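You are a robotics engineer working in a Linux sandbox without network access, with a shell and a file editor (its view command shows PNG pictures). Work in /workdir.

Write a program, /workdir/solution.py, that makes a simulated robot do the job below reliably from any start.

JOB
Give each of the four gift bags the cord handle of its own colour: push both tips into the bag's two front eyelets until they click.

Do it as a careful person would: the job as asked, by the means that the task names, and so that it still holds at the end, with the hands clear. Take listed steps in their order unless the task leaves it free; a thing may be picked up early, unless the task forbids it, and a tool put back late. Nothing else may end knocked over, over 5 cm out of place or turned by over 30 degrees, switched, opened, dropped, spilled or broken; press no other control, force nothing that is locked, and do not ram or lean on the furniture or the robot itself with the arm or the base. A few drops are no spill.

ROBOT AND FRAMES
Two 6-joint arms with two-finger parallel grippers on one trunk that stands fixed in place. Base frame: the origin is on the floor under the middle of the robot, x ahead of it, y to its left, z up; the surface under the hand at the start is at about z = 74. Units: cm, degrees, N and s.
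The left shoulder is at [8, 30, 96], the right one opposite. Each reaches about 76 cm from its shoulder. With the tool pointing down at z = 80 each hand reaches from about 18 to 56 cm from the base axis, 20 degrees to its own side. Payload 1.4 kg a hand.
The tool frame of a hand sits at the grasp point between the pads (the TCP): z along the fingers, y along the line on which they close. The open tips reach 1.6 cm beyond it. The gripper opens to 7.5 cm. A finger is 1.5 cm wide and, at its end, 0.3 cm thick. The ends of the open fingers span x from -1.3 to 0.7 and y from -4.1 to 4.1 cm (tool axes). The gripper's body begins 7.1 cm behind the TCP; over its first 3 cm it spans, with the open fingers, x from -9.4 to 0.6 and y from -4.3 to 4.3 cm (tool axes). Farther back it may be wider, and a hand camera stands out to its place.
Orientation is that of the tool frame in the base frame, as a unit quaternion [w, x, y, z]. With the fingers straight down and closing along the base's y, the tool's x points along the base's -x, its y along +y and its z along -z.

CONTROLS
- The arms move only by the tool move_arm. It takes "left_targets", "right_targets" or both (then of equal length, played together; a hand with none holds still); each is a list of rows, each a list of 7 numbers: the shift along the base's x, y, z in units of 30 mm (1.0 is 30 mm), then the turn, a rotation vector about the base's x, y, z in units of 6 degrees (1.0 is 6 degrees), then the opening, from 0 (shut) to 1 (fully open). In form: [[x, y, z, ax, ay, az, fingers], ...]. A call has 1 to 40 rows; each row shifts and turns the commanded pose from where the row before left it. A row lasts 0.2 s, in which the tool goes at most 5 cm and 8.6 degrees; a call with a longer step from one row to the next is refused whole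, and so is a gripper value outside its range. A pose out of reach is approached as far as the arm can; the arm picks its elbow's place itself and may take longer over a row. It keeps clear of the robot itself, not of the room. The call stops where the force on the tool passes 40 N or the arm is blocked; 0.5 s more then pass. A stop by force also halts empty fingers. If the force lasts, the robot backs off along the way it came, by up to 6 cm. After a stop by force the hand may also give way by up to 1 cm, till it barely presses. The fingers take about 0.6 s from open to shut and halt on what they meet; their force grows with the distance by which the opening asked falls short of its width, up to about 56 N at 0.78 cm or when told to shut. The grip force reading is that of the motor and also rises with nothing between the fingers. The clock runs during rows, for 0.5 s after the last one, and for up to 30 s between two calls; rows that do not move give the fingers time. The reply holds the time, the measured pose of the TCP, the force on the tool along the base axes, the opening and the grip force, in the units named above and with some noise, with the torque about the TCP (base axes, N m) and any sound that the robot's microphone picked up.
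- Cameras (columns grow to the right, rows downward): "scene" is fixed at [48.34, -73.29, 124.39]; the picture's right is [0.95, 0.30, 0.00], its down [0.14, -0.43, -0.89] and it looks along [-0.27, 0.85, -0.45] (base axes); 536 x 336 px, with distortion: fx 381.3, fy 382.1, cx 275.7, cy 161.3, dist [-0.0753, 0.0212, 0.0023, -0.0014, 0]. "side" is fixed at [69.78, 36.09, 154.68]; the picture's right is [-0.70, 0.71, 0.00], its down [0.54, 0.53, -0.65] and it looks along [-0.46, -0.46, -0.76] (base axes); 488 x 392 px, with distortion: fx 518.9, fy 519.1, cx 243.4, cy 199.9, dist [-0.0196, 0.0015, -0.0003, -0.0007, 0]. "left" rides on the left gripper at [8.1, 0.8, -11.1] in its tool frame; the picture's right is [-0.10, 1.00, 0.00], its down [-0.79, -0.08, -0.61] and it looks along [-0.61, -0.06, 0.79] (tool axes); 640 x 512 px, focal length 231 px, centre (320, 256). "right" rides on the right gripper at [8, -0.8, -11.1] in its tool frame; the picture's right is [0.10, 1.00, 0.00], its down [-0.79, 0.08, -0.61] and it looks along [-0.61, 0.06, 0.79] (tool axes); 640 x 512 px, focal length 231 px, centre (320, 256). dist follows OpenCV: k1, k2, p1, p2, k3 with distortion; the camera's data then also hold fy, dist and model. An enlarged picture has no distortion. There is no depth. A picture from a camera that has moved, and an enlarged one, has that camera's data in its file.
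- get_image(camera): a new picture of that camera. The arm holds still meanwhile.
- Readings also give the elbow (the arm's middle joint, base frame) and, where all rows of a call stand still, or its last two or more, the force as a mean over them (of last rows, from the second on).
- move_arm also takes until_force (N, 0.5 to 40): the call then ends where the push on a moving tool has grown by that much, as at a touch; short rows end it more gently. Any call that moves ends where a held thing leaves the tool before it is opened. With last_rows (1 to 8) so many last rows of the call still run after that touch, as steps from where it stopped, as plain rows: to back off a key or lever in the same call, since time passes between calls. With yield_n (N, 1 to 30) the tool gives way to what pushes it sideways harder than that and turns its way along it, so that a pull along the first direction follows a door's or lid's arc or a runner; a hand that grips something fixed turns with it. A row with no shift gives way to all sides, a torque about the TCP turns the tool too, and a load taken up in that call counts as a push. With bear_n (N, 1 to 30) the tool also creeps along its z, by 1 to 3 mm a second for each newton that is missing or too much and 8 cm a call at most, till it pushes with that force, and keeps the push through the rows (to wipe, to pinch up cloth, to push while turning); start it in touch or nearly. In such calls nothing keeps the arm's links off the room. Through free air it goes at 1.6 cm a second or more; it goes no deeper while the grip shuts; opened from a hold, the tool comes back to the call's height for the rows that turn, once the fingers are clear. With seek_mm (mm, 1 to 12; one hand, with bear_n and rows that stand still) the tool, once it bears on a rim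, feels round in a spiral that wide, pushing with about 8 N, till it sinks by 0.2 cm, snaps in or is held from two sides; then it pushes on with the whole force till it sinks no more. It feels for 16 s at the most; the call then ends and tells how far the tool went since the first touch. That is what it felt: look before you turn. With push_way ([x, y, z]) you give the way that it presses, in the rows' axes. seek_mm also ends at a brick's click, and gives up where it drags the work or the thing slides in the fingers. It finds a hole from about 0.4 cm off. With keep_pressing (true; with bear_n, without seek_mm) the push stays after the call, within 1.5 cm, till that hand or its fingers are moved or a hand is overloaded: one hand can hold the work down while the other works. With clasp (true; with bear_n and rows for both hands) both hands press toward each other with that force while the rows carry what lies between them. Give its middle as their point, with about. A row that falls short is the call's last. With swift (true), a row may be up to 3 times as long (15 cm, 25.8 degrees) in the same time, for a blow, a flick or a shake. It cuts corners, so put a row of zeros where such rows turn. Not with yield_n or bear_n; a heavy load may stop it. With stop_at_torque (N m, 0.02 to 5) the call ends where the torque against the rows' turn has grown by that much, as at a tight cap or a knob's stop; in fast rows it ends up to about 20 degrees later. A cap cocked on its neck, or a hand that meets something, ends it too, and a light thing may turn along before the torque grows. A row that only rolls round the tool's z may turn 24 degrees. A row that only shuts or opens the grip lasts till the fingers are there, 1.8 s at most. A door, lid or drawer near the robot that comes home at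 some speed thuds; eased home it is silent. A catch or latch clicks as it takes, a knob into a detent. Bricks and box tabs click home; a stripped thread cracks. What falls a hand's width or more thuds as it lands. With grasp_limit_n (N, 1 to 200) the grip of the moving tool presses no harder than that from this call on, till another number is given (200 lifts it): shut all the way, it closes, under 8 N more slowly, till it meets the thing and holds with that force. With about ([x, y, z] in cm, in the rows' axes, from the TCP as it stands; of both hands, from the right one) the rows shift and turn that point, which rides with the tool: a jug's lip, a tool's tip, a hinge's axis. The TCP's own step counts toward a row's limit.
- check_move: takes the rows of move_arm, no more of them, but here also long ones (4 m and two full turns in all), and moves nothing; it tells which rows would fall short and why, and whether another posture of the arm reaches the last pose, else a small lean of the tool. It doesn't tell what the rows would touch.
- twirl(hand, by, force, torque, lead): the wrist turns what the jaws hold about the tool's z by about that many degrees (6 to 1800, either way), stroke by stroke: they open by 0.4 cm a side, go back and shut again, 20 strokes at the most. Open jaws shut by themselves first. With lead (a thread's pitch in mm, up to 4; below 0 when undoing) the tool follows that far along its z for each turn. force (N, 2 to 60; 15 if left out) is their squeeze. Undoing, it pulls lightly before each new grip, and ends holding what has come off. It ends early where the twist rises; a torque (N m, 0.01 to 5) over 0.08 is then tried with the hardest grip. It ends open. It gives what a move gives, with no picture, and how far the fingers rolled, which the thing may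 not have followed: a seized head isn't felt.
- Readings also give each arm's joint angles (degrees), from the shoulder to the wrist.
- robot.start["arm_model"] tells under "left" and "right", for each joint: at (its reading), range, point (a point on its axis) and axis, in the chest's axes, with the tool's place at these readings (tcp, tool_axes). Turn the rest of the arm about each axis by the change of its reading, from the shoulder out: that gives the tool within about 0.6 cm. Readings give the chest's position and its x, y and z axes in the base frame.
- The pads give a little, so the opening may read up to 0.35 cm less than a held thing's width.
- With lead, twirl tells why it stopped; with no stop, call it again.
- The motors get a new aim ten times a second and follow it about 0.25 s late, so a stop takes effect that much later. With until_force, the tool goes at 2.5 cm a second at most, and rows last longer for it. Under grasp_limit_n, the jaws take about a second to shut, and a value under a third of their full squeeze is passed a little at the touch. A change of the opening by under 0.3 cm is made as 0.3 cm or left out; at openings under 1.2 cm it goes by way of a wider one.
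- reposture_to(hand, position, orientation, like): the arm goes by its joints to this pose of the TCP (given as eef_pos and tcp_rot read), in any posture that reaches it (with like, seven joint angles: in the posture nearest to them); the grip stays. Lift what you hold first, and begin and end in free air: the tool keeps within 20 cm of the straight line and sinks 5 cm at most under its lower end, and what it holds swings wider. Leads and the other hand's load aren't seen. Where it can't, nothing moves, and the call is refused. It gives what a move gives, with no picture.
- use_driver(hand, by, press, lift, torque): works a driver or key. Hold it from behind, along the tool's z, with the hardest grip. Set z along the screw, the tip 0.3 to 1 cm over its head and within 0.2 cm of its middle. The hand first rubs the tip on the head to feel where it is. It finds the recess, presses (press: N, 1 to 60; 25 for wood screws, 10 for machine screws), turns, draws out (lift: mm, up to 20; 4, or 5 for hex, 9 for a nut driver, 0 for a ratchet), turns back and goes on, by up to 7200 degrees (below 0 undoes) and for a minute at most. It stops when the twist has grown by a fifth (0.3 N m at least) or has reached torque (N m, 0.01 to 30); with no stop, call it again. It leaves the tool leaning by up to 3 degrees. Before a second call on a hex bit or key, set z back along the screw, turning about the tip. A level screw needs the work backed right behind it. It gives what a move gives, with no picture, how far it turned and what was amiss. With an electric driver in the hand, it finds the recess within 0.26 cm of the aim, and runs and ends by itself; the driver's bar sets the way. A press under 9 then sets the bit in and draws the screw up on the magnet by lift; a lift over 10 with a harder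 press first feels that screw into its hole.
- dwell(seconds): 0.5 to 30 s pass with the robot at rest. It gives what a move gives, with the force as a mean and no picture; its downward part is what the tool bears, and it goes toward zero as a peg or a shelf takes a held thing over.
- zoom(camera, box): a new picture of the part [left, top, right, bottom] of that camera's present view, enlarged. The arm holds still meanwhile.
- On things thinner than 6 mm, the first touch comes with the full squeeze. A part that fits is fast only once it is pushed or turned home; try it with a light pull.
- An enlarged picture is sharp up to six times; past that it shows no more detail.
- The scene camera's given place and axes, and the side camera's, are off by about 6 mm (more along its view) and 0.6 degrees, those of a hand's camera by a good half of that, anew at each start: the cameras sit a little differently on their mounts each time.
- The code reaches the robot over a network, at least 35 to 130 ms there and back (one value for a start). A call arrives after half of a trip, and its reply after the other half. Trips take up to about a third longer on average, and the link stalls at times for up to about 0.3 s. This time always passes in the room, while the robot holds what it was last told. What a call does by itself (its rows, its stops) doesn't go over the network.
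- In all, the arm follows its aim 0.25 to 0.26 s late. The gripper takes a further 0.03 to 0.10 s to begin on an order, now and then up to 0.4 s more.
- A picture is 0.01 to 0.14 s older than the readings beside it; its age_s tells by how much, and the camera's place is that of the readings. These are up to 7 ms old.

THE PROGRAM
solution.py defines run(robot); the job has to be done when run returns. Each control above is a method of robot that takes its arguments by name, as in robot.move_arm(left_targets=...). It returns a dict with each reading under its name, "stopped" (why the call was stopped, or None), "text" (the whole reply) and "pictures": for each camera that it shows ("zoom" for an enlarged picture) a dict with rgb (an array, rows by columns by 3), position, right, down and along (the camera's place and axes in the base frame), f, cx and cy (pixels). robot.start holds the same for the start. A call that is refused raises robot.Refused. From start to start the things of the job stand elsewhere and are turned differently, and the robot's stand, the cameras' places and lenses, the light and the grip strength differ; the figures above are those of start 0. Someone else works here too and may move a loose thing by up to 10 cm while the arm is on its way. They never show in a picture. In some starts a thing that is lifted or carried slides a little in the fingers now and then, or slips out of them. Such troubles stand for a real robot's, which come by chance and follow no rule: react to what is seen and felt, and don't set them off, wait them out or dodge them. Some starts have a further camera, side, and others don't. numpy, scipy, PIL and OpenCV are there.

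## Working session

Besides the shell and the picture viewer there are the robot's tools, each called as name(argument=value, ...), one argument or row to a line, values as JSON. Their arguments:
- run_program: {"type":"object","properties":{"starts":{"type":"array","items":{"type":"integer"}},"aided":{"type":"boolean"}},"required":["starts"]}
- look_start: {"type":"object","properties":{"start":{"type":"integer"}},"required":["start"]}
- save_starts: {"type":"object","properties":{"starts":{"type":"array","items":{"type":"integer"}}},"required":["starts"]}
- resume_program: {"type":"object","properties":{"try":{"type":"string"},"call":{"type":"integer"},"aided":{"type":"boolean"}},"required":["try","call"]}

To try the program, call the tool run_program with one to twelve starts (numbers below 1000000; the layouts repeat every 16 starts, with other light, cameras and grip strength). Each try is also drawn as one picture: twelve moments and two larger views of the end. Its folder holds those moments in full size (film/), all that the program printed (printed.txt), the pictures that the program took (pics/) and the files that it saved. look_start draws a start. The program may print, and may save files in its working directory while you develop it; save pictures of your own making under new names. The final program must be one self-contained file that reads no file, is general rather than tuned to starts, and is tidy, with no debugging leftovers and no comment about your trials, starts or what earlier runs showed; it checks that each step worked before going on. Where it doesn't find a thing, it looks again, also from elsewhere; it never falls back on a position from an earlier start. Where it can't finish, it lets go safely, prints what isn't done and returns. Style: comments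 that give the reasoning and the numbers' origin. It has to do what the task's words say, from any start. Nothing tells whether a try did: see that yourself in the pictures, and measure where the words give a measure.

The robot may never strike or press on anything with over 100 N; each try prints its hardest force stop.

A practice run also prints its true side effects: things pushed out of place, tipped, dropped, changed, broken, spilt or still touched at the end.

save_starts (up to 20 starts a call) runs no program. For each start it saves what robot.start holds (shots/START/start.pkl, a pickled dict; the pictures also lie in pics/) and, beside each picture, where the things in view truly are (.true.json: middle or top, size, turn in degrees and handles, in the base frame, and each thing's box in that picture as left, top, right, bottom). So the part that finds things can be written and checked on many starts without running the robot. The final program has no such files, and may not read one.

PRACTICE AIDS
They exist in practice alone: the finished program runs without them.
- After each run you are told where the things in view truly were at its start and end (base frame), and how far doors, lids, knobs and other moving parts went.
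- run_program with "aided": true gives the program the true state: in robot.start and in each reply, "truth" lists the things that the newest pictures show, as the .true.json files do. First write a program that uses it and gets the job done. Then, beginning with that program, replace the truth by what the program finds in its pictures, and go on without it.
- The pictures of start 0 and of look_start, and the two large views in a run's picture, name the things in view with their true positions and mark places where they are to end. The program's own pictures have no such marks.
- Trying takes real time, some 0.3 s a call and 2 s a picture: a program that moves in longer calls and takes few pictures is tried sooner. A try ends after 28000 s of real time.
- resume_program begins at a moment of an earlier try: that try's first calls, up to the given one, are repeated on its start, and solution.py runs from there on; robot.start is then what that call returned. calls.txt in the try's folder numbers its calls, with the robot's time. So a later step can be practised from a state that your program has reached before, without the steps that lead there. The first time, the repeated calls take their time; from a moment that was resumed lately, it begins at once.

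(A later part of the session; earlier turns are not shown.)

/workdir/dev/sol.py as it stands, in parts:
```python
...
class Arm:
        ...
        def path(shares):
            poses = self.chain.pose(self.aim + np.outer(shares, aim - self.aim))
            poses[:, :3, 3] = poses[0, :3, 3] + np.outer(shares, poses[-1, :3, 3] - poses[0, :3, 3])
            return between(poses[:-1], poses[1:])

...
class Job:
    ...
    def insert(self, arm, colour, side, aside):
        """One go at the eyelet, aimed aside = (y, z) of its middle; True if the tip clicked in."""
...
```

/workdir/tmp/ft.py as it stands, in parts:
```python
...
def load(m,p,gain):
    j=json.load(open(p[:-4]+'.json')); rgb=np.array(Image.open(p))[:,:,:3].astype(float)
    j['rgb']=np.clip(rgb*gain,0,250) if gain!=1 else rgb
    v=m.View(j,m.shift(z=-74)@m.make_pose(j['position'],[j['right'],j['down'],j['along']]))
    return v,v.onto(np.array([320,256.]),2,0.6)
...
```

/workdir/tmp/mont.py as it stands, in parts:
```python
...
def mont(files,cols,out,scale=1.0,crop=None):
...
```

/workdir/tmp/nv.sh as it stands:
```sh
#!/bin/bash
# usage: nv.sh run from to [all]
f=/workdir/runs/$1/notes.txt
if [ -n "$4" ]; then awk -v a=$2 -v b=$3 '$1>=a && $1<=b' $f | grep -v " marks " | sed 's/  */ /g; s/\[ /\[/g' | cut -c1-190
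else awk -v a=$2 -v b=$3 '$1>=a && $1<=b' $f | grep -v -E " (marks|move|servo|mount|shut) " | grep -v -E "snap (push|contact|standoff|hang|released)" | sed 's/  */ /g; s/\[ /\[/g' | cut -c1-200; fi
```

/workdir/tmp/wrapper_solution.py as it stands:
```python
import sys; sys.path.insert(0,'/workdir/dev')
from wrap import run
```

run_program(
  starts=[400199,713341,501849,194366,635311,775476,122501,61803],
)

```text
start 400199: the program ran to its end; ended at 493 s after 310 calls; force stops 0; side effects: none; picture: runs/039_start400199/film.png
truly, at the start (base frame, cm): red cord handle middle [35.8, -14.0, 74.3]; red handle tip middle [41.4, -9.9, 74.6], turned -75.0 degrees; red handle tip middle [42.7, -14.7, 74.6], turned -75.0 degrees; yellow cord handle middle [32.9, 17.9, 74.3]; yellow handle tip middle [39.6, 16.1, 74.6], turned -126.0 degrees; yellow handle tip middle [36.6, 12.1, 74.6], turned -126.0 degrees; blue cord handle middle [31.0, -24.3, 74.3]; blue handle tip middle [36.7, -20.3, 74.6], turned -76.0 degrees; blue handle tip middle [37.8, -25.2, 74.6], turned -76.0 degrees; green cord handle middle [33.9, 2.5, 74.3]; green handle tip middle [40.8, 2.2, 74.6], turned -114.0 degrees; green handle tip middle [38.7, -2.4, 74.6], turned -114.0 degrees; feed plate middle [47.5, 31.5, 75.3], turned 0.0 degrees; bridge middle [39.5, 39.2, 74.6], turned -90.0 degrees
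truly, at the end (base frame, cm): red cord handle middle [43.0, 15.2, 81.2]; red handle tip middle [46.3, 17.4, 85.3], turned -90.0 degrees; red handle tip middle [46.3, 12.4, 85.3], turned 97.0 degrees; yellow cord handle middle [43.0, 2.7, 81.2]; yellow handle tip middle [46.3, 4.8, 85.3], turned -90.0 degrees; yellow handle tip middle [46.3, -0.2, 85.3], turned 91.0 degrees; blue cord handle middle [42.9, -10.5, 81.2]; blue handle tip middle [46.3, -12.8, 85.3], turned -90.0 degrees; blue handle tip middle [46.3, -7.8, 85.3], turned 90.0 degrees; green cord handle middle [43.1, -22.6, 81.1]; green handle tip middle [46.3, -20.4, 85.2], turned -90.0 degrees; green handle tip middle [46.3, -25.4, 85.3], turned 91.0 degrees; bridge middle [39.5, 39.2, 74.6], turned -90.0 degrees; bridge middle [39.5, 44.8, 74.6], turned -90.0 degrees; bearing block middle [37.3, 51.8, 75.3], turned -90.0 degrees; feed plate middle [47.5, 31.5, 75.3], turned 0.0 degrees
All four handles are fitted.

start 713341: the program ran to its end; ended at 530 s after 320 calls; force stops 0; side effects: none; picture: runs/039_start713341/film.png
truly, at the start (base frame, cm): red cord handle middle [37.0, -2.6, 74.3]; red handle tip middle [42.8, 1.1, 74.6], turned -79.0 degrees; red handle tip middle [43.8, -3.8, 74.6], turned -79.0 degrees; yellow cord handle middle [32.3, 10.8, 74.3]; yellow handle tip middle [38.7, 13.4, 74.6], turned -89.0 degrees; yellow handle tip middle [38.8, 8.4, 74.6], turned -89.0 degrees; blue cord handle middle [37.7, -19.8, 74.3]; blue handle tip middle [44.6, -20.3, 74.6], turned -116.0 degrees; blue handle tip middle [42.5, -24.8, 74.6], turned -116.0 degrees; green cord handle middle [39.8, 4.8, 74.3]; green handle tip middle [44.5, 9.8, 74.6], turned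 -65.0 degrees; green handle tip middle [46.7, 5.3, 74.6], turned -65.0 degrees
truly, at the end (base frame, cm): red cord handle middle [48.0, 19.6, 81.1]; red handle tip middle [51.3, 22.4, 85.3], turned 101.0 degrees; red handle tip middle [51.3, 17.4, 85.3], turned -90.0 degrees; yellow cord handle middle [48.0, 7.1, 81.1]; yellow handle tip middle [51.3, 9.8, 85.3], turned 89.0 degrees; yellow handle tip middle [51.2, 4.8, 85.2], turned -90.0 degrees; blue cord handle middle [47.9, -5.5, 81.2]; blue handle tip middle [51.3, -7.8, 85.3], turned -90.0 degrees; blue handle tip middle [51.3, -2.8, 85.3], turned 90.0 degrees; green cord handle middle [48.0, -18.2, 81.2]; green handle tip middle [51.3, -15.4, 85.3], turned 89.0 degrees; green handle tip middle [51.3, -20.4, 85.3], turned -90.0 degrees; feed plate middle [52.5, 36.5, 75.3], turned 0.0 degrees; side cheek middle [60.0, 45.0, 78.1], turned -90.0 degrees
All four handles are fitted.

start 501849: the program ran to its end; ended at 524 s after 331 calls; force stops 0; side effects: none; picture: runs/039_start501849/film.png
truly, at the start (base frame, cm): red cord handle middle [38.3, -10.3, 74.3]; red handle tip middle [43.4, -5.6, 74.6], turned -69.0 degrees; red handle tip middle [45.2, -10.3, 74.6], turned -69.0 degrees; yellow cord handle middle [29.9, 19.2, 73.6]; yellow handle tip middle [36.3, 21.0, 74.6], turned -95.0 degrees; yellow handle tip middle [35.9, 16.2, 74.6], turned -95.0 degrees; blue cord handle middle [29.3, -14.2, 73.0]; blue handle tip middle [33.4, -10.4, 74.6], turned -80.0 degrees; blue handle tip middle [36.5, -15.5, 74.6], turned -84.0 degrees; green cord handle middle [37.6, 11.6, 74.3]; green handle tip middle [44.5, 12.0, 74.6], turned -108.0 degrees; green handle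 tip middle [42.9, 7.2, 74.6], turned -108.0 degrees; bearing block middle [42.3, 56.8, 75.3], turned -90.0 degrees; bridge middle [44.5, 49.8, 74.6], turned -90.0 degrees; bridge middle [44.5, 44.2, 74.6], turned -90.0 degrees; feed plate middle [52.5, 36.5, 75.3], turned 0.0 degrees
truly, at the end (base frame, cm): red cord handle middle [48.1, 19.6, 81.0]; red handle tip middle [51.3, 22.4, 85.2], turned 110.0 degrees; red handle tip middle [51.3, 17.4, 85.3], turned -90.0 degrees; yellow cord handle middle [47.9, 7.2, 81.2]; yellow handle tip middle [51.3, 4.8, 85.3], turned -90.0 degrees; yellow handle tip middle [51.3, 9.8, 85.3], turned 90.0 degrees; blue cord handle middle [48.0, -5.6, 81.3]; blue handle tip middle [51.3, -2.8, 85.3], turned 86.0 degrees; blue handle tip middle [51.3, -7.8, 85.3], turned -90.0 degrees; green cord handle middle [48.0, -17.6, 81.2]; green handle tip middle [51.3, -15.4, 85.3], turned -90.0 degrees; green handle tip middle [51.2, -20.4, 85.3], turned 89.0 degrees; bridge middle [44.5, 44.2, 74.6], turned -90.0 degrees; bridge middle [44.5, 49.8, 74.6], turned -90.0 degrees; bearing block middle [42.3, 56.8, 75.3], turned -90.0 degrees; feed plate middle [52.5, 36.5, 75.3], turned 0.0 degrees
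All four handles are fitted.

start 194366: the program ran to its end; ended at 543 s after 324 calls; force stops 0; side effects: none; picture: runs/039_start194366/film.png
truly, at the start (base frame, cm): red cord handle middle [34.1, -7.0, 74.3]; red handle tip middle [40.3, -4.0, 74.6], turned -85.0 degrees; red handle tip middle [40.8, -8.9, 74.6], turned -85.0 degrees; yellow cord handle middle [33.1, 22.0, 74.3]; yellow handle tip middle [40.0, 22.8, 74.6], turned -104.0 degrees; yellow handle tip middle [38.8, 18.0, 74.6], turned -104.0 degrees; blue cord handle middle [41.3, -14.3, 74.3]; blue handle tip middle [48.2, -14.4, 74.6], turned -112.0 degrees; blue handle tip middle [46.4, -19.1, 74.6], turned -112.0 degrees; green cord handle middle [38.0, 14.0, 74.3]; green handle tip middle [44.6, 12.0, 74.6], turned -128.0 degrees; green handle tip middle [41.5, 8.0, 74.6], turned -128.0 degrees; feed plate middle [52.5, 36.5, 75.3], turned 0.0 degrees; bridge middle [44.5, 44.2, 74.6], turned -90.0 degrees
truly, at the end (base frame, cm): red cord handle middle [47.9, 19.7, 81.2]; red handle tip middle [51.3, 17.4, 85.3], turned -90.0 degrees; red handle tip middle [51.3, 22.4, 85.3], turned 90.0 degrees; yellow cord handle middle [48.0, 7.7, 81.2]; yellow handle tip middle [51.3, 9.8, 85.3], turned -90.0 degrees; yellow handle tip middle [51.3, 4.8, 85.3], turned 90.0 degrees; blue cord handle middle [48.0, -5.6, 81.2]; blue handle tip middle [51.3, -2.8, 85.3], turned 91.0 degrees; blue handle tip middle [51.3, -7.8, 85.3], turned -91.0 degrees; green cord handle middle [48.0, -17.8, 81.2]; green handle tip middle [51.3, -20.4, 85.3], turned 90.0 degrees; green handle tip middle [51.3, -15.4, 85.3], turned -90.0 degrees; bridge middle [44.5, 44.2, 74.6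], turned -90.0 degrees; bridge middle [44.5, 49.8, 74.6], turned -90.0 degrees; feed plate middle [52.5, 36.5, 75.3], turned 0.0 degrees; bearing block middle [42.3, 56.8, 75.3], turned -90.0 degrees
All four handles are fitted.

start 635311: the program ran to its end; ended at 573 s after 355 calls; force stops 0; side effects: none; picture: runs/039_start635311/film.png
truly, at the start (base frame, cm): red cord handle middle [37.7, 0.0, 74.3]; red handle tip middle [44.4, 1.5, 74.6], turned -98.0 degrees; red handle tip middle [43.7, -3.4, 74.6], turned -98.0 degrees; yellow cord handle middle [29.6, 20.4, 73.4]; yellow handle tip middle [36.1, 20.6, 74.6], turned -109.0 degrees; yellow handle tip middle [34.4, 15.9, 74.6], turned -109.0 degrees; blue cord handle middle [33.0, -19.3, 74.3]; blue handle tip middle [38.9, -15.7, 74.6], turned -80.0 degrees; blue handle tip middle [39.8, -20.6, 74.6], turned -80.0 degrees; green cord handle middle [38.5, 7.9, 74.3]; green handle tip middle [44.4, 11.6, 74.6], turned -80.0 degrees; green handle tip middle [45.3, 6.7, 74.6], turned -80.0 degrees
truly, at the end (base frame, cm): red cord handle middle [47.9, 20.0, 81.2]; red handle tip middle [51.2, 17.4, 85.3], turned 90.0 degrees; red handle tip middle [51.3, 22.4, 85.3], turned -90.0 degrees; yellow cord handle middle [48.0, 7.4, 81.2]; yellow handle tip middle [51.3, 9.8, 85.3], turned -90.0 degrees; yellow handle tip middle [51.3, 4.8, 85.3], turned 90.0 degrees; blue cord handle middle [47.9, -5.4, 81.2]; blue handle tip middle [51.2, -7.8, 85.3], turned -90.0 degrees; blue handle tip middle [51.3, -2.8, 85.3], turned 90.0 degrees; green cord handle middle [47.9, -18.1, 81.2]; green handle tip middle [51.3, -15.4, 85.3], turned -89.0 degrees; green handle tip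 middle [51.3, -20.4, 85.3], turned -90.0 degrees; bridge middle [44.5, 44.2, 74.6], turned -90.0 degrees; bridge middle [44.5, 49.8, 74.6], turned -90.0 degrees; bearing block middle [42.3, 56.8, 75.3], turned -90.0 degrees; feed plate middle [52.5, 36.5, 75.3], turned 0.0 degrees
Setback: the yellow tip doesn't sit well in the fingers.
All four handles are fitted.

start 775476: the program ran to its end; ended at 575 s after 353 calls; force stops 1, the hardest at 40 N; side effects: none; picture: runs/039_start775476/film.png
truly, at the start (base frame, cm): red cord handle middle [32.4, -3.3, 74.3]; red handle tip middle [38.0, 0.8, 74.6], turned -74.0 degrees; red handle tip middle [39.3, -4.0, 74.6], turned -74.0 degrees; yellow cord handle middle [41.1, 24.5, 74.3]; yellow handle tip middle [47.9, 23.3, 74.6], turned -120.0 degrees; yellow handle tip middle [45.4, 19.0, 74.6], turned -120.0 degrees; blue cord handle middle [35.9, -18.4, 74.3]; blue handle tip middle [42.8, -17.9, 74.6], turned -107.0 degrees; blue handle tip middle [41.3, -22.7, 74.6], turned -107.0 degrees; green cord handle middle [41.5, 2.2, 74.3]; green handle tip middle [46.3, 2.4, 74.6], turned -80.0 degrees; green handle tip middle [47.2, -2.5, 74.6], turned -80.0 degrees; feed plate middle [52.5, 36.5, 75.3], turned 0.0 degrees; bridge middle [44.5, 44.2, 74.6], turned -90.0 degrees
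truly, at the end (base frame, cm): red cord handle middle [47.9, 20.0, 81.3]; red handle tip middle [51.3, 17.4, 85.3], turned 90.0 degrees; red handle tip middle [51.3, 22.4, 85.3], turned -90.0 degrees; yellow cord handle middle [48.0, 7.1, 81.2]; yellow handle tip middle [51.3, 9.8, 85.3], turned 90.0 degrees; yellow handle tip middle [51.3, 4.8, 85.3], turned -90.0 degrees; blue cord handle middle [48.0, -5.1, 81.2]; blue handle tip middle [51.3, -2.8, 85.3], turned -90.0 degrees; blue handle tip middle [51.3, -7.8, 85.3], turned 91.0 degrees; green cord handle middle [48.6, -16.5, 81.4]; green handle tip middle [51.3, -15.4, 85.3], turned -90.0 degrees; green handle tip middle [51.1, -20.4, 85.2], turned -92.0 degrees; bridge middle [44.5, 44.2, 74.6], turned -90.0 degrees; bridge middle [44.5, 49.8, 74.6], turned -90.0 degrees; bearing block middle [42.3, 56.8, 75.3], turned -90.0 degrees; feed plate middle [52.5, 36.5, 75.3], turned 0.0 degrees
Setback: the right arm didn't get through its move.
Setback: the right arm didn't get through its move.
All four handles are fitted.

start 122501: the program ran to its end; ended at 506 s after 327 calls; force stops 0; side effects: none; picture: runs/039_start122501/film.png
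truly, at the start (base frame, cm): red cord handle middle [29.1, -7.2, 74.3]; red handle tip middle [35.7, -5.1, 74.6], turned -94.0 degrees; red handle tip middle [35.4, -10.1, 74.6], turned -94.0 degrees; yellow cord handle middle [35.2, 20.9, 74.3]; yellow handle tip middle [41.9, 19.0, 74.6], turned -127.0 degrees; yellow handle tip middle [38.9, 15.0, 74.6], turned -127.0 degrees; blue cord handle middle [30.1, -24.7, 74.3]; blue handle tip middle [35.7, -20.6, 74.6], turned -75.0 degrees; blue handle tip middle [37.0, -25.4, 74.6], turned -75.0 degrees; green cord handle middle [32.1, 5.5, 74.3]; green handle tip middle [38.1, 9.0, 74.6], turned -80.0 degrees; green handle tip middle [38.9, 4.1, 74.6], turned -80.0 degrees; bearing block middle [37.3, 51.8, 75.3], turned -90.0 degrees; bridge middle [39.5, 44.8, 74.6], turned -90.0 degrees; bridge middle [39.5, 39.2, 74.6], turned -90.0 degrees; feed plate middle [47.5, 31.5, 75.3], turned 0.0 degrees
truly, at the end (base frame, cm): red cord handle middle [43.0, 14.6, 81.2]; red handle tip middle [46.3, 17.4, 85.3], turned 87.0 degrees; red handle tip middle [46.3, 12.4, 85.3], turned -90.0 degrees; yellow cord handle middle [43.0, 2.0, 81.2]; yellow handle tip middle [46.2, 4.8, 85.3], turned 91.0 degrees; yellow handle tip middle [46.3, -0.2, 85.3], turned -90.0 degrees; blue cord handle middle [42.9, -10.2, 81.1]; blue handle tip middle [46.2, -12.8, 85.2], turned 91.0 degrees; blue handle tip middle [46.3, -7.8, 85.3], turned -90.0 degrees; green cord handle middle [43.0, -23.2, 81.1]; green handle tip middle [46.3, -20.4, 85.3], turned 89.0 degrees; green handle tip middle [46.3, -25.4, 85.2], turned -90.0 degrees; bridge middle [39.5, 39.2, 74.6], turned -90.0 degrees; bridge middle [39.5, 44.8, 74.6],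 turned -90.0 degrees; feed plate middle [47.5, 31.5, 75.3], turned 0.0 degrees; side cheek middle [55.0, 40.0, 78.1], turned -90.0 degrees
All four handles are fitted.

start 61803: the program ran to its end; ended at 528 s after 334 calls; force stops 0; side effects: none; picture: runs/039_start61803/film.png
truly, at the start (base frame, cm): red cord handle middle [35.3, -3.8, 74.3]; red handle tip middle [40.7, 0.5, 74.6], turned -72.0 degrees; red handle tip middle [42.2, -4.2, 74.6], turned -72.0 degrees; yellow cord handle middle [30.6, 9.1, 74.0]; yellow handle tip middle [36.7, 12.1, 74.6], turned -86.0 degrees; yellow handle tip middle [37.1, 7.1, 74.6], turned -86.0 degrees; blue cord handle middle [35.6, -16.5, 74.3]; blue handle tip middle [42.5, -17.5, 74.6], turned -119.0 degrees; blue handle tip middle [40.0, -21.9, 74.6], turned -119.0 degrees; green cord handle middle [37.8, 8.5, 74.3]; green handle tip middle [42.9, 13.3, 74.6], turned -76.0 degrees; green handle tip middle [44.1, 8.5, 74.6], turned -76.0 degrees; feed plate middle [52.5, 36.5, 75.3], turned 0.0 degrees; bridge middle [44.5, 44.2, 74.6], turned -90.0 degrees
truly, at the end (base frame, cm): red cord handle middle [48.0, 19.7, 81.2]; red handle tip middle [51.3, 22.4, 85.3], turned 85.0 degrees; red handle tip middle [51.3, 17.4, 85.3], turned -90.0 degrees; yellow cord handle middle [47.9, 7.4, 81.3]; yellow handle tip middle [51.3, 4.8, 85.3], turned 89.0 degrees; yellow handle tip middle [51.3, 9.8, 85.3], turned -90.0 degrees; blue cord handle middle [47.9, -5.2, 81.2]; blue handle tip middle [51.3, -7.8, 85.3], turned 90.0 degrees; blue handle tip middle [51.3, -2.8, 85.3], turned -90.0 degrees; green cord handle middle [47.9, -18.3, 81.3]; green handle tip middle [51.3,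 -15.4, 85.3], turned -88.0 degrees; green handle tip middle [51.2, -20.4, 85.3], turned -89.0 degrees; bridge middle [44.5, 44.2, 74.6], turned -90.0 degrees; feed plate middle [52.5, 36.5, 75.3], turned 0.0 degrees; side cheek middle [60.0, 45.0, 78.1], turned -90.0 degrees
Setback: the yellow tip doesn't sit well in the fingers.
All four handles are fitted.
```

View /workdir/runs/039_start775476/film.png

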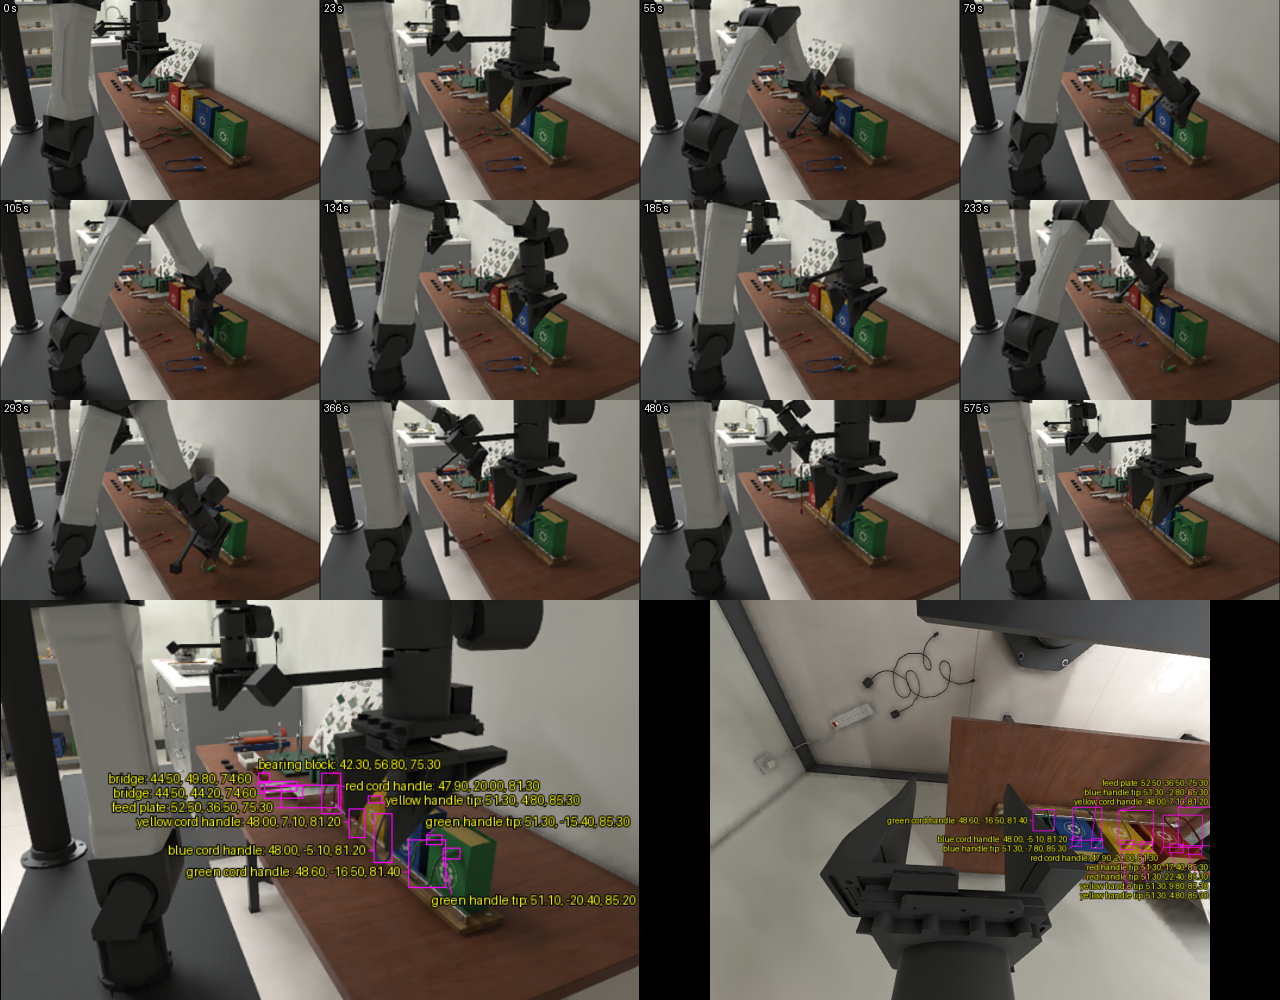

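```bash
cd /workdir && ls runs/039_start775476/pics/*.png | tail -9; ls runs/039_start775476/pics/*.png | wc -l; grep -v move_arm runs/039_start775476/calls.txt | awk '{printf "%s:%s:%s ", $1,$2,substr($4,1,1)}'; cat tmp/mont.py
```

```text
runs/039_start775476/pics/379_left.png
runs/039_start775476/pics/386_left.png
runs/039_start775476/pics/387_zoom.png
runs/039_start775476/pics/389_left.png
runs/039_start775476/pics/390_zoom.png
runs/039_start775476/pics/392_left.png
runs/039_start775476/pics/393_zoom.png
runs/039_start775476/pics/397_right.png
runs/039_start775476/pics/398_zoom.png
113
3:6.8:z 5:9.0:g 7:12.2:g 9:14.8:g 10:15.4:z 11:15.9:z 12:16.7:z 13:17.2:z 14:18.1:z 15:18.6:z 18:26.3:z 20:28.5:g 22:30.6:g 24:32.9:g 25:33.5:z 26:34.0:z 27:35.1:z 28:35.6:z 29:36.4:z 30:37.0:z 33:42.3:g 34:42.6:z 47:73.4:z 49:75.9:g 52:78.9:g 58:86.9:g 64:96.3:g 65:96.8:z 66:97.5:z 67:98.5:z 68:99.2:z 69:99.8:z 71:105.0:g 72:105.3:z 85:134.3:g 86:134.9:z 87:135.5:z 88:136.5:z 89:137.3:z 90:137.9:z 92:144.3:g 93:144.6:z 110:182.3:g 111:182.8:z 112:183.4:z 113:184.4:z 114:185.2:z 115:185.7:z 117:188.8:g 118:189.2:z 133:222.7:z 135:225.2:g 138:227.9:g 142:232.9:g 149:244.4:g 150:244.9:z 151:245.5:z 152:246.6:z 153:247.5:z 155:250.4:g 156:250.7:z 165:268.3:z 167:270.7:g 170:273.6:g 174:278.6:g 182:293.0:g 183:293.3:z 192:311.5:z 194:313.9:g 197:316.9:g 201:322.0:g 210:340.5:g 211:340.8:z 224:368.8:z 226:371.2:g 229:374.4:g 234:381.2:g 245:400.3:g 246:400.9:z 247:401.5:z 248:402.3:z 250:406.1:g 251:406.4:z 260:423.6:z 262:426.0:g 265:428.8:g 269:433.7:g 280:453.5:g 281:453.8:z 294:485.9:z 296:488.2:g 299:491.2:g 303:496.3:g 312:511.7:g 313:512.3:z 315:516.2:g 316:516.5:z 325:535.0:z 327:537.4:g 330:540.4:g 334:545.7:g 341:556.7:g 342:557.0:z 344:559.5:g 345:559.7:z 347:562.4:g 348:562.7:z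 351:571.2:g 352:571.4:z import sys,cv2,numpy as np
def mont(files,cols,out,scale=1.0,crop=None):
    ims=[]
    for f in files:
        im=cv2.imread(f)
        if crop: im=im[crop[1]:crop[3],crop[0]:crop[2]]
        im=cv2.resize(im,None,fx=scale,fy=scale,interpolation=cv2.INTER_CUBIC if scale>1 else cv2.INTER_AREA)
        ims.append(im)
    h=max(i.shape[0] for i in ims);w=max(i.shape[1] for i in ims)
    rows=(len(ims)+cols-1)//cols
    M=np.zeros((rows*h,cols*w,3),np.uint8)
    for k,i in enumerate(ims):
        M[k//cols*h:k//cols*h+i.shape[0],k%cols*w:k%cols*w+i.shape[1]]=i
    cv2.imwrite(out,M)
if __name__=='__main__':
    mont(sys.argv[4:],int(sys.argv[2]),sys.argv[1],float(sys.argv[3]))
```

```bash
cd /workdir && python3 - <<'E'
import glob,os,sys; sys.path.insert(0,'tmp')
from mont import mont
d='runs/039_start775476'
L=[l.split() for l in open(d+'/calls.txt') if 'move_arm' not in l]
P=[p for p in sorted(glob.glob(d+'/pics/*.png')) if not os.path.basename(p).startswith('000')]
M={int(l[0]):p for l,p in zip(L,P)}
mont([M[n] for n in (71,72,85,93,110,183,192,351,352)],3,'tmp/m.png',0.62)
E
sed -n '72,110p' runs/039_start775476/calls.txt | awk '{printf "%s:%s ", $1,$2}'
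```

```text
72:105.3 73:107.0 74:108.6 75:110.7 76:113.0 77:117.2 78:118.3 79:119.9 80:123.1 81:125.5 82:126.8 83:129.2 84:134.2 85:134.3 86:134.9 87:135.5 88:136.5 89:137.3 90:137.9 91:144.2 92:144.3 93:144.6 94:146.6 95:148.4 96:150.2 97:152.2 98:156.7 99:157.7 100:159.5 101:164.4 102:167.5 103:168.7 104:172.4 105:175.4 106:176.3 107:177.3 108:179.4 109:182.2 110:182.3 
```

View /workdir/tmp/m.png

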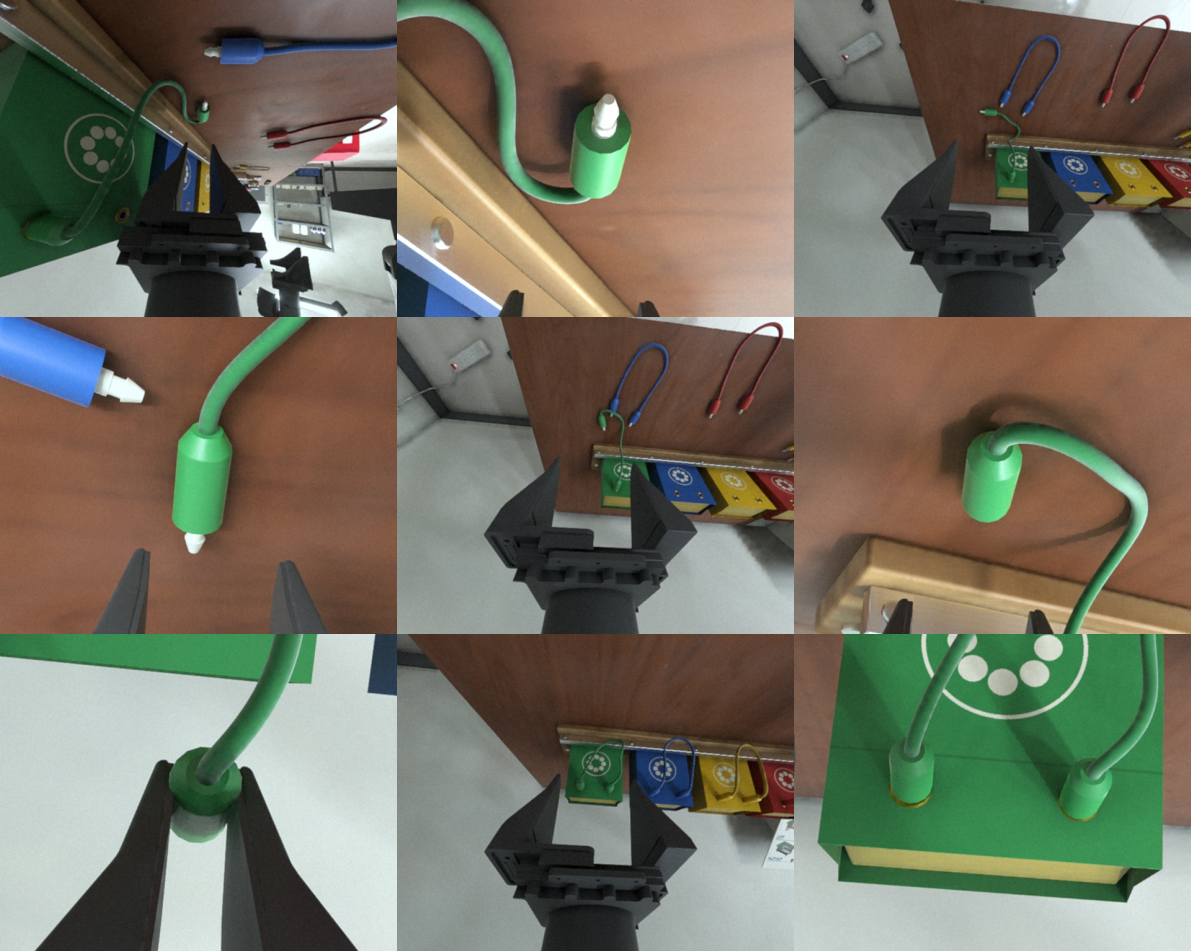

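```bash
cd /workdir && cp tmp/wrapper_solution.py solution.py
```

```text
(no output)
```

run_program(
  starts=[775476],
)

```text
start 775476: the program ran to its end; ended at 554 s after 333 calls; force stops 0; side effects: none; picture: runs/040_start775476/film.png
truly, at the start (base frame, cm): red cord handle middle [32.4, -3.3, 74.3]; red handle tip middle [38.0, 0.8, 74.6], turned -74.0 degrees; red handle tip middle [39.3, -4.0, 74.6], turned -74.0 degrees; yellow cord handle middle [41.1, 24.5, 74.3]; yellow handle tip middle [47.9, 23.3, 74.6], turned -120.0 degrees; yellow handle tip middle [45.4, 19.0, 74.6], turned -120.0 degrees; blue cord handle middle [35.9, -18.4, 74.3]; blue handle tip middle [42.8, -17.9, 74.6], turned -107.0 degrees; blue handle tip middle [41.3, -22.7, 74.6], turned -107.0 degrees; green cord handle middle [41.5, 2.2, 74.3]; green handle tip middle [46.3, 2.4, 74.6], turned -80.0 degrees; green handle tip middle [47.2, -2.5, 74.6], turned -80.0 degrees; feed plate middle [52.5, 36.5, 75.3], turned 0.0 degrees; bridge middle [44.5, 44.2, 74.6], turned -90.0 degrees
truly, at the end (base frame, cm): red cord handle middle [47.9, 20.0, 81.2]; red handle tip middle [51.3, 17.4, 85.3], turned 90.0 degrees; red handle tip middle [51.3, 22.4, 85.3], turned -90.0 degrees; yellow cord handle middle [48.0, 7.0, 81.1]; yellow handle tip middle [51.3, 9.8, 85.2], turned 101.0 degrees; yellow handle tip middle [51.3, 4.8, 85.3], turned -90.0 degrees; blue cord handle middle [47.9, -5.2, 81.2]; blue handle tip middle [51.3, -7.8, 85.3], turned 90.0 degrees; blue handle tip middle [51.3, -2.8, 85.3], turned -90.0 degrees; green cord handle middle [48.1, -18.4, 81.4]; green handle tip middle [51.3, -20.4, 85.3], turned -90.0 degrees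; green handle tip middle [51.3, -15.4, 85.3], turned 90.0 degrees; bridge middle [44.5, 44.2, 74.6], turned -90.0 degrees; bridge middle [44.5, 49.8, 74.6], turned -90.0 degrees; bearing block middle [42.3, 56.8, 75.3], turned -90.0 degrees; feed plate middle [52.5, 36.5, 75.3], turned 0.0 degrees
All four handles are fitted.
done {'red': [1, 0], 'yellow': [0, 1], 'green': [0, 1], 'blue': [1, 0]} clock 553.9
```

```bash
cd /workdir && python3 - <<'E'
import pickle
log=pickle.load(open('runs/040_start775476/log.pkl','rb'))
N=[int(l.split()[0]) for l in open('runs/040_start775476/notes.txt') if l.split()[1]=='hover']
for n in N[:3]:
    print([(i+1-n,round(log[i][2]['clock']-log[i-1][2]['clock'],1),log[i][1].get('grasp_limit_n','')) for i in range(n,n+13)])
E
tmp/nv.sh 040_start775476 30 110 | grep -v "cand\|urgency" | cut -c1-150
cat > solution.py <<'E'
def run(robot):
    t=robot.start['text']
    print(' | '.join(l for l in t.split('\n') if not l.startswith(('left_','left j','chest')))[:900])
E
```

```text
30 scan -13 True r:(-14.5 -0.4 16),(-13.1 -5.2 15) y:(-4.6 22.6 -30),(-7.1 18.3 -30) g:(-5.3 -3.6 10),(-6.1 1.3 10) b:(-11.2 -23.6 -17),(-9.7 -18.8 -1
30 grasp blue right 0.0 [-11.22 -23.56] -17.38
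30 landing 0.0 [-10. -10.31] 1
34 hover [-0.03 -0.02 0.13] 0.0
37 land [-0.37 -0.1 -0.18 -0.13 0.77 0.14] [-2. 0.4 2.2]
45 snap laid
47 held [-0.07 0.01 0.03 0. 0.3 -0.25] 0.68 0.68
56 snap seen [0.53 -0.01 -0.04] False
57 >> ['heard: snap'] None
59 snap relaxed [0.71 0.19 -0.12] True
68 scan -10.31 True r:(-13.1 -5.2 15),(-14.5 -0.4 16) y:(-4.6 22.6 -30),(-7.1 18.3 -30) g:(-6.2 1.2 10),(-5.4 -3.7 10) b:(-9.0 -11.5 23)
68 grasp blue right 0.71 [-9.03 -11.49] 23.23
71 hover [0.06 -0. 0.36] 0.0
75 land [-0.06 -0.08 -0.08 -0.24 0.53 -0.14] [-1.1 -0.4 2.9]
81 held [-0.04 0.02 -0.08 0. -0.05 0.25] 0.65 0.66
90 snap seen [0.59 -0.01 -0.03] False
91 >> ['heard: snap'] None
93 snap relaxed [0.78 0.12 -0.09] True
95 grasp green right 0.0 [-6.21 1.22] 9.81
95 landing 0.0 [-10. -14.9] 0
98 hover [0.02 0.06 0.13] 0.01
101 land [0.02 -0.04 -0.07 -0.13 0.07 -0.06] [-0.5 -1.2 4.1]
109 snap laidTraceback (most recent call last):
  File "<stdin>", line 5, in <module>
KeyError: 'clock'
```

```bash
cd /workdir && python3 - <<'E'
import pickle
log=pickle.load(open('runs/040_start775476/log.pkl','rb'))
T=[float(l.split()[1]) for l in open('runs/040_start775476/calls.txt')]
for n in (34,71,98):
    print([(i+1-n,round(T[i]-T[i-1],1),log[i][1].get('grasp_limit_n','')) for i in range(n,n+11)])
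T=[float(l.split()[1]) for l in open('runs/039_start775476/calls.txt')]
for a,b in ((72,85),(93,110)): print([(i+1,round(T[i]-T[i-1],1)) for i in range(a,b)])
E
cat solution.py
```

```text
[(1, 1.7, ''), (2, 2.1, ''), (3, 2.0, ''), (4, 1.8, 7), (5, 3.6, ''), (6, 1.6, 200), (7, 1.8, ''), (8, 3.6, ''), (9, 3.3, ''), (10, 2.2, ''), (11, 3.4, '')]
[(1, 2.2, ''), (2, 2.2, ''), (3, 1.8, ''), (4, 3.1, ''), (5, 1.8, 7), (6, 4.2, ''), (7, 1.5, 200), (8, 1.9, ''), (9, 2.8, ''), (10, 0.1, ''), (11, 2.3, '')]
[(1, 2.1, ''), (2, 1.9, ''), (3, 1.8, ''), (4, 2.0, 7), (5, 4.9, ''), (6, 1.0, 200), (7, 1.8, ''), (8, 3.7, ''), (9, 3.8, ''), (10, 2.8, ''), (11, 3.5, '')]
[(73, 1.7), (74, 1.6), (75, 2.1), (76, 2.3), (77, 4.2), (78, 1.1), (79, 1.6), (80, 3.2), (81, 2.4), (82, 1.3), (83, 2.4), (84, 5.0), (85, 0.1)]
[(94, 2.0), (95, 1.8), (96, 1.8), (97, 2.0), (98, 4.5), (99, 1.0), (100, 1.8), (101, 4.9), (102, 3.1), (103, 1.2), (104, 3.7), (105, 3.0), (106, 0.9), (107, 1.0), (108, 2.1), (109, 2.8), (110, 0.1)]
def run(robot):
    t=robot.start['text']
    print(' | '.join(l for l in t.split('\n') if not l.startswith(('left_','left j','chest')))[:900])
```

resume_program(
  try="039_start775476",
  call=101,
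)

```text
start 775476: the program ran to its end; ended at 164 s after 0 calls; force stops 0; side effects: gift green handle left is still touched; gift green handle is still touched; picture: runs/041_start775476/film.png
truly, at the start (base frame, cm): red cord handle middle [32.4, -3.3, 74.3]; red handle tip middle [38.0, 0.8, 74.6], turned -74.0 degrees; red handle tip middle [39.3, -4.0, 74.6], turned -74.0 degrees; yellow cord handle middle [41.1, 24.5, 74.3]; yellow handle tip middle [47.9, 23.3, 74.6], turned -120.0 degrees; yellow handle tip middle [45.4, 19.0, 74.6], turned -120.0 degrees; blue cord handle middle [35.9, -18.4, 74.3]; blue handle tip middle [42.8, -17.9, 74.6], turned -107.0 degrees; blue handle tip middle [41.3, -22.7, 74.6], turned -107.0 degrees; green cord handle middle [41.5, 2.2, 74.3]; green handle tip middle [46.3, 2.4, 74.6], turned -80.0 degrees; green handle tip middle [47.2, -2.5, 74.6], turned -80.0 degrees; feed plate middle [52.5, 36.5, 75.3], turned 0.0 degrees; bridge middle [44.5, 44.2, 74.6], turned -90.0 degrees
truly, at the end (base frame, cm): red cord handle middle [32.4, -3.3, 74.3]; red handle tip middle [38.0, 0.8, 74.6], turned -74.0 degrees; red handle tip middle [39.3, -4.0, 74.6], turned -74.0 degrees; yellow cord handle middle [41.1, 24.5, 74.3]; yellow handle tip middle [47.9, 23.3, 74.6], turned -120.0 degrees; yellow handle tip middle [45.4, 19.0, 74.6], turned -120.0 degrees; blue cord handle middle [35.9, -18.4, 74.3]; blue handle tip middle [42.8, -17.9, 74.6], turned -107.0 degrees; blue handle tip middle [41.3, -22.7, 74.6], turned -107.0 degrees; green cord handle middle [45.4, -19.0, 78.8]; green handle tip middle [43.4, -22.3, 79.6], turned -103.0 degrees; green handle tip middle [51.2, -20.3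, 85.2], turned -97.0 degrees; bridge middle [44.5, 44.2, 74.6], turned -90.0 degrees; bridge middle [44.5, 49.8, 74.6], turned -90.0 degrees; bearing block middle [42.3, 56.8, 75.3], turned -90.0 degrees; feed plate middle [52.5, 36.5, 75.3], turned 0.0 degrees
clock: 164.4 | right_eef_pos: [42.67, -20.78, 80.49] | right_tcp_rot: [0.097, 0.111, 0.985, -0.088] | right_wrist_force: [-4.4, -20.6, 7.1] | right_wrist_torque: [1.07, -0.54, -1.25] | right_gripper_width: 1.06 | right_finger_force: 58.8 | right_joint angles: [17.0, 35.1, 0.0, 99.1, 39.4, 103.7, 29.1] | right_elbow: [22.41, -25.01, 117.61] | right joints allow a turn about the tool's z of: [90.0, -150.0]
```

resume_program(
  try="039_start775476",
  call=105,
)

```text
start 775476: the program ran to its end; ended at 175 s after 0 calls; force stops 0; side effects: gift green handle left is still touched; picture: runs/042_start775476/film.png
truly, at the start (base frame, cm): red cord handle middle [32.4, -3.3, 74.3]; red handle tip middle [38.0, 0.8, 74.6], turned -74.0 degrees; red handle tip middle [39.3, -4.0, 74.6], turned -74.0 degrees; yellow cord handle middle [41.1, 24.5, 74.3]; yellow handle tip middle [47.9, 23.3, 74.6], turned -120.0 degrees; yellow handle tip middle [45.4, 19.0, 74.6], turned -120.0 degrees; blue cord handle middle [35.9, -18.4, 74.3]; blue handle tip middle [42.8, -17.9, 74.6], turned -107.0 degrees; blue handle tip middle [41.3, -22.7, 74.6], turned -107.0 degrees; green cord handle middle [41.5, 2.2, 74.3]; green handle tip middle [46.3, 2.4, 74.6], turned -80.0 degrees; green handle tip middle [47.2, -2.5, 74.6], turned -80.0 degrees; feed plate middle [52.5, 36.5, 75.3], turned 0.0 degrees; bridge middle [44.5, 44.2, 74.6], turned -90.0 degrees
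truly, at the end (base frame, cm): red cord handle middle [32.4, -3.3, 74.3]; red handle tip middle [38.0, 0.8, 74.6], turned -74.0 degrees; red handle tip middle [39.3, -4.0, 74.6], turned -74.0 degrees; yellow cord handle middle [41.1, 24.5, 74.3]; yellow handle tip middle [47.9, 23.3, 74.6], turned -120.0 degrees; yellow handle tip middle [45.4, 19.0, 74.6], turned -120.0 degrees; blue cord handle middle [35.9, -18.4, 74.3]; blue handle tip middle [42.8, -17.9, 74.6], turned -107.0 degrees; blue handle tip middle [41.3, -22.7, 74.6], turned -107.0 degrees; green cord handle middle [45.4, -21.0, 77.8]; green handle tip middle [44.1, -24.1, 75.2], turned -64.0 degrees; green handle tip middle [51.1, -20.4, 85.2], turned -92.0 degrees; bridge middle [44.5, 44.2, 74.6], turned -90.0 degrees; bridge middle [44.5, 49.8, 74.6], turned -90.0 degrees; bearing block middle [42.3, 56.8, 75.3], turned -90.0 degrees; feed plate middle [52.5, 36.5, 75.3], turned 0.0 degrees
clock: 175.4 | right_eef_pos: [43.06, -24.67, 76.12] | right_tcp_rot: [0.349, -0.158, 0.919, 0.092] | right_wrist_force: [-5.0, 0.2, 11.8] | right_wrist_torque: [-0.06, 0.15, -0.01] | right_gripper_width: 1.06 | right_finger_force: 59.1 | right_joint angles: [3.3, 26.9, 0.0, 140.2, -27.4, 75.9, -11.0] | right_elbow: [19.91, -29.21, 119.61] | right joints allow a turn about the tool's z of: [130.0, -110.0] | stops so far: 1
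```

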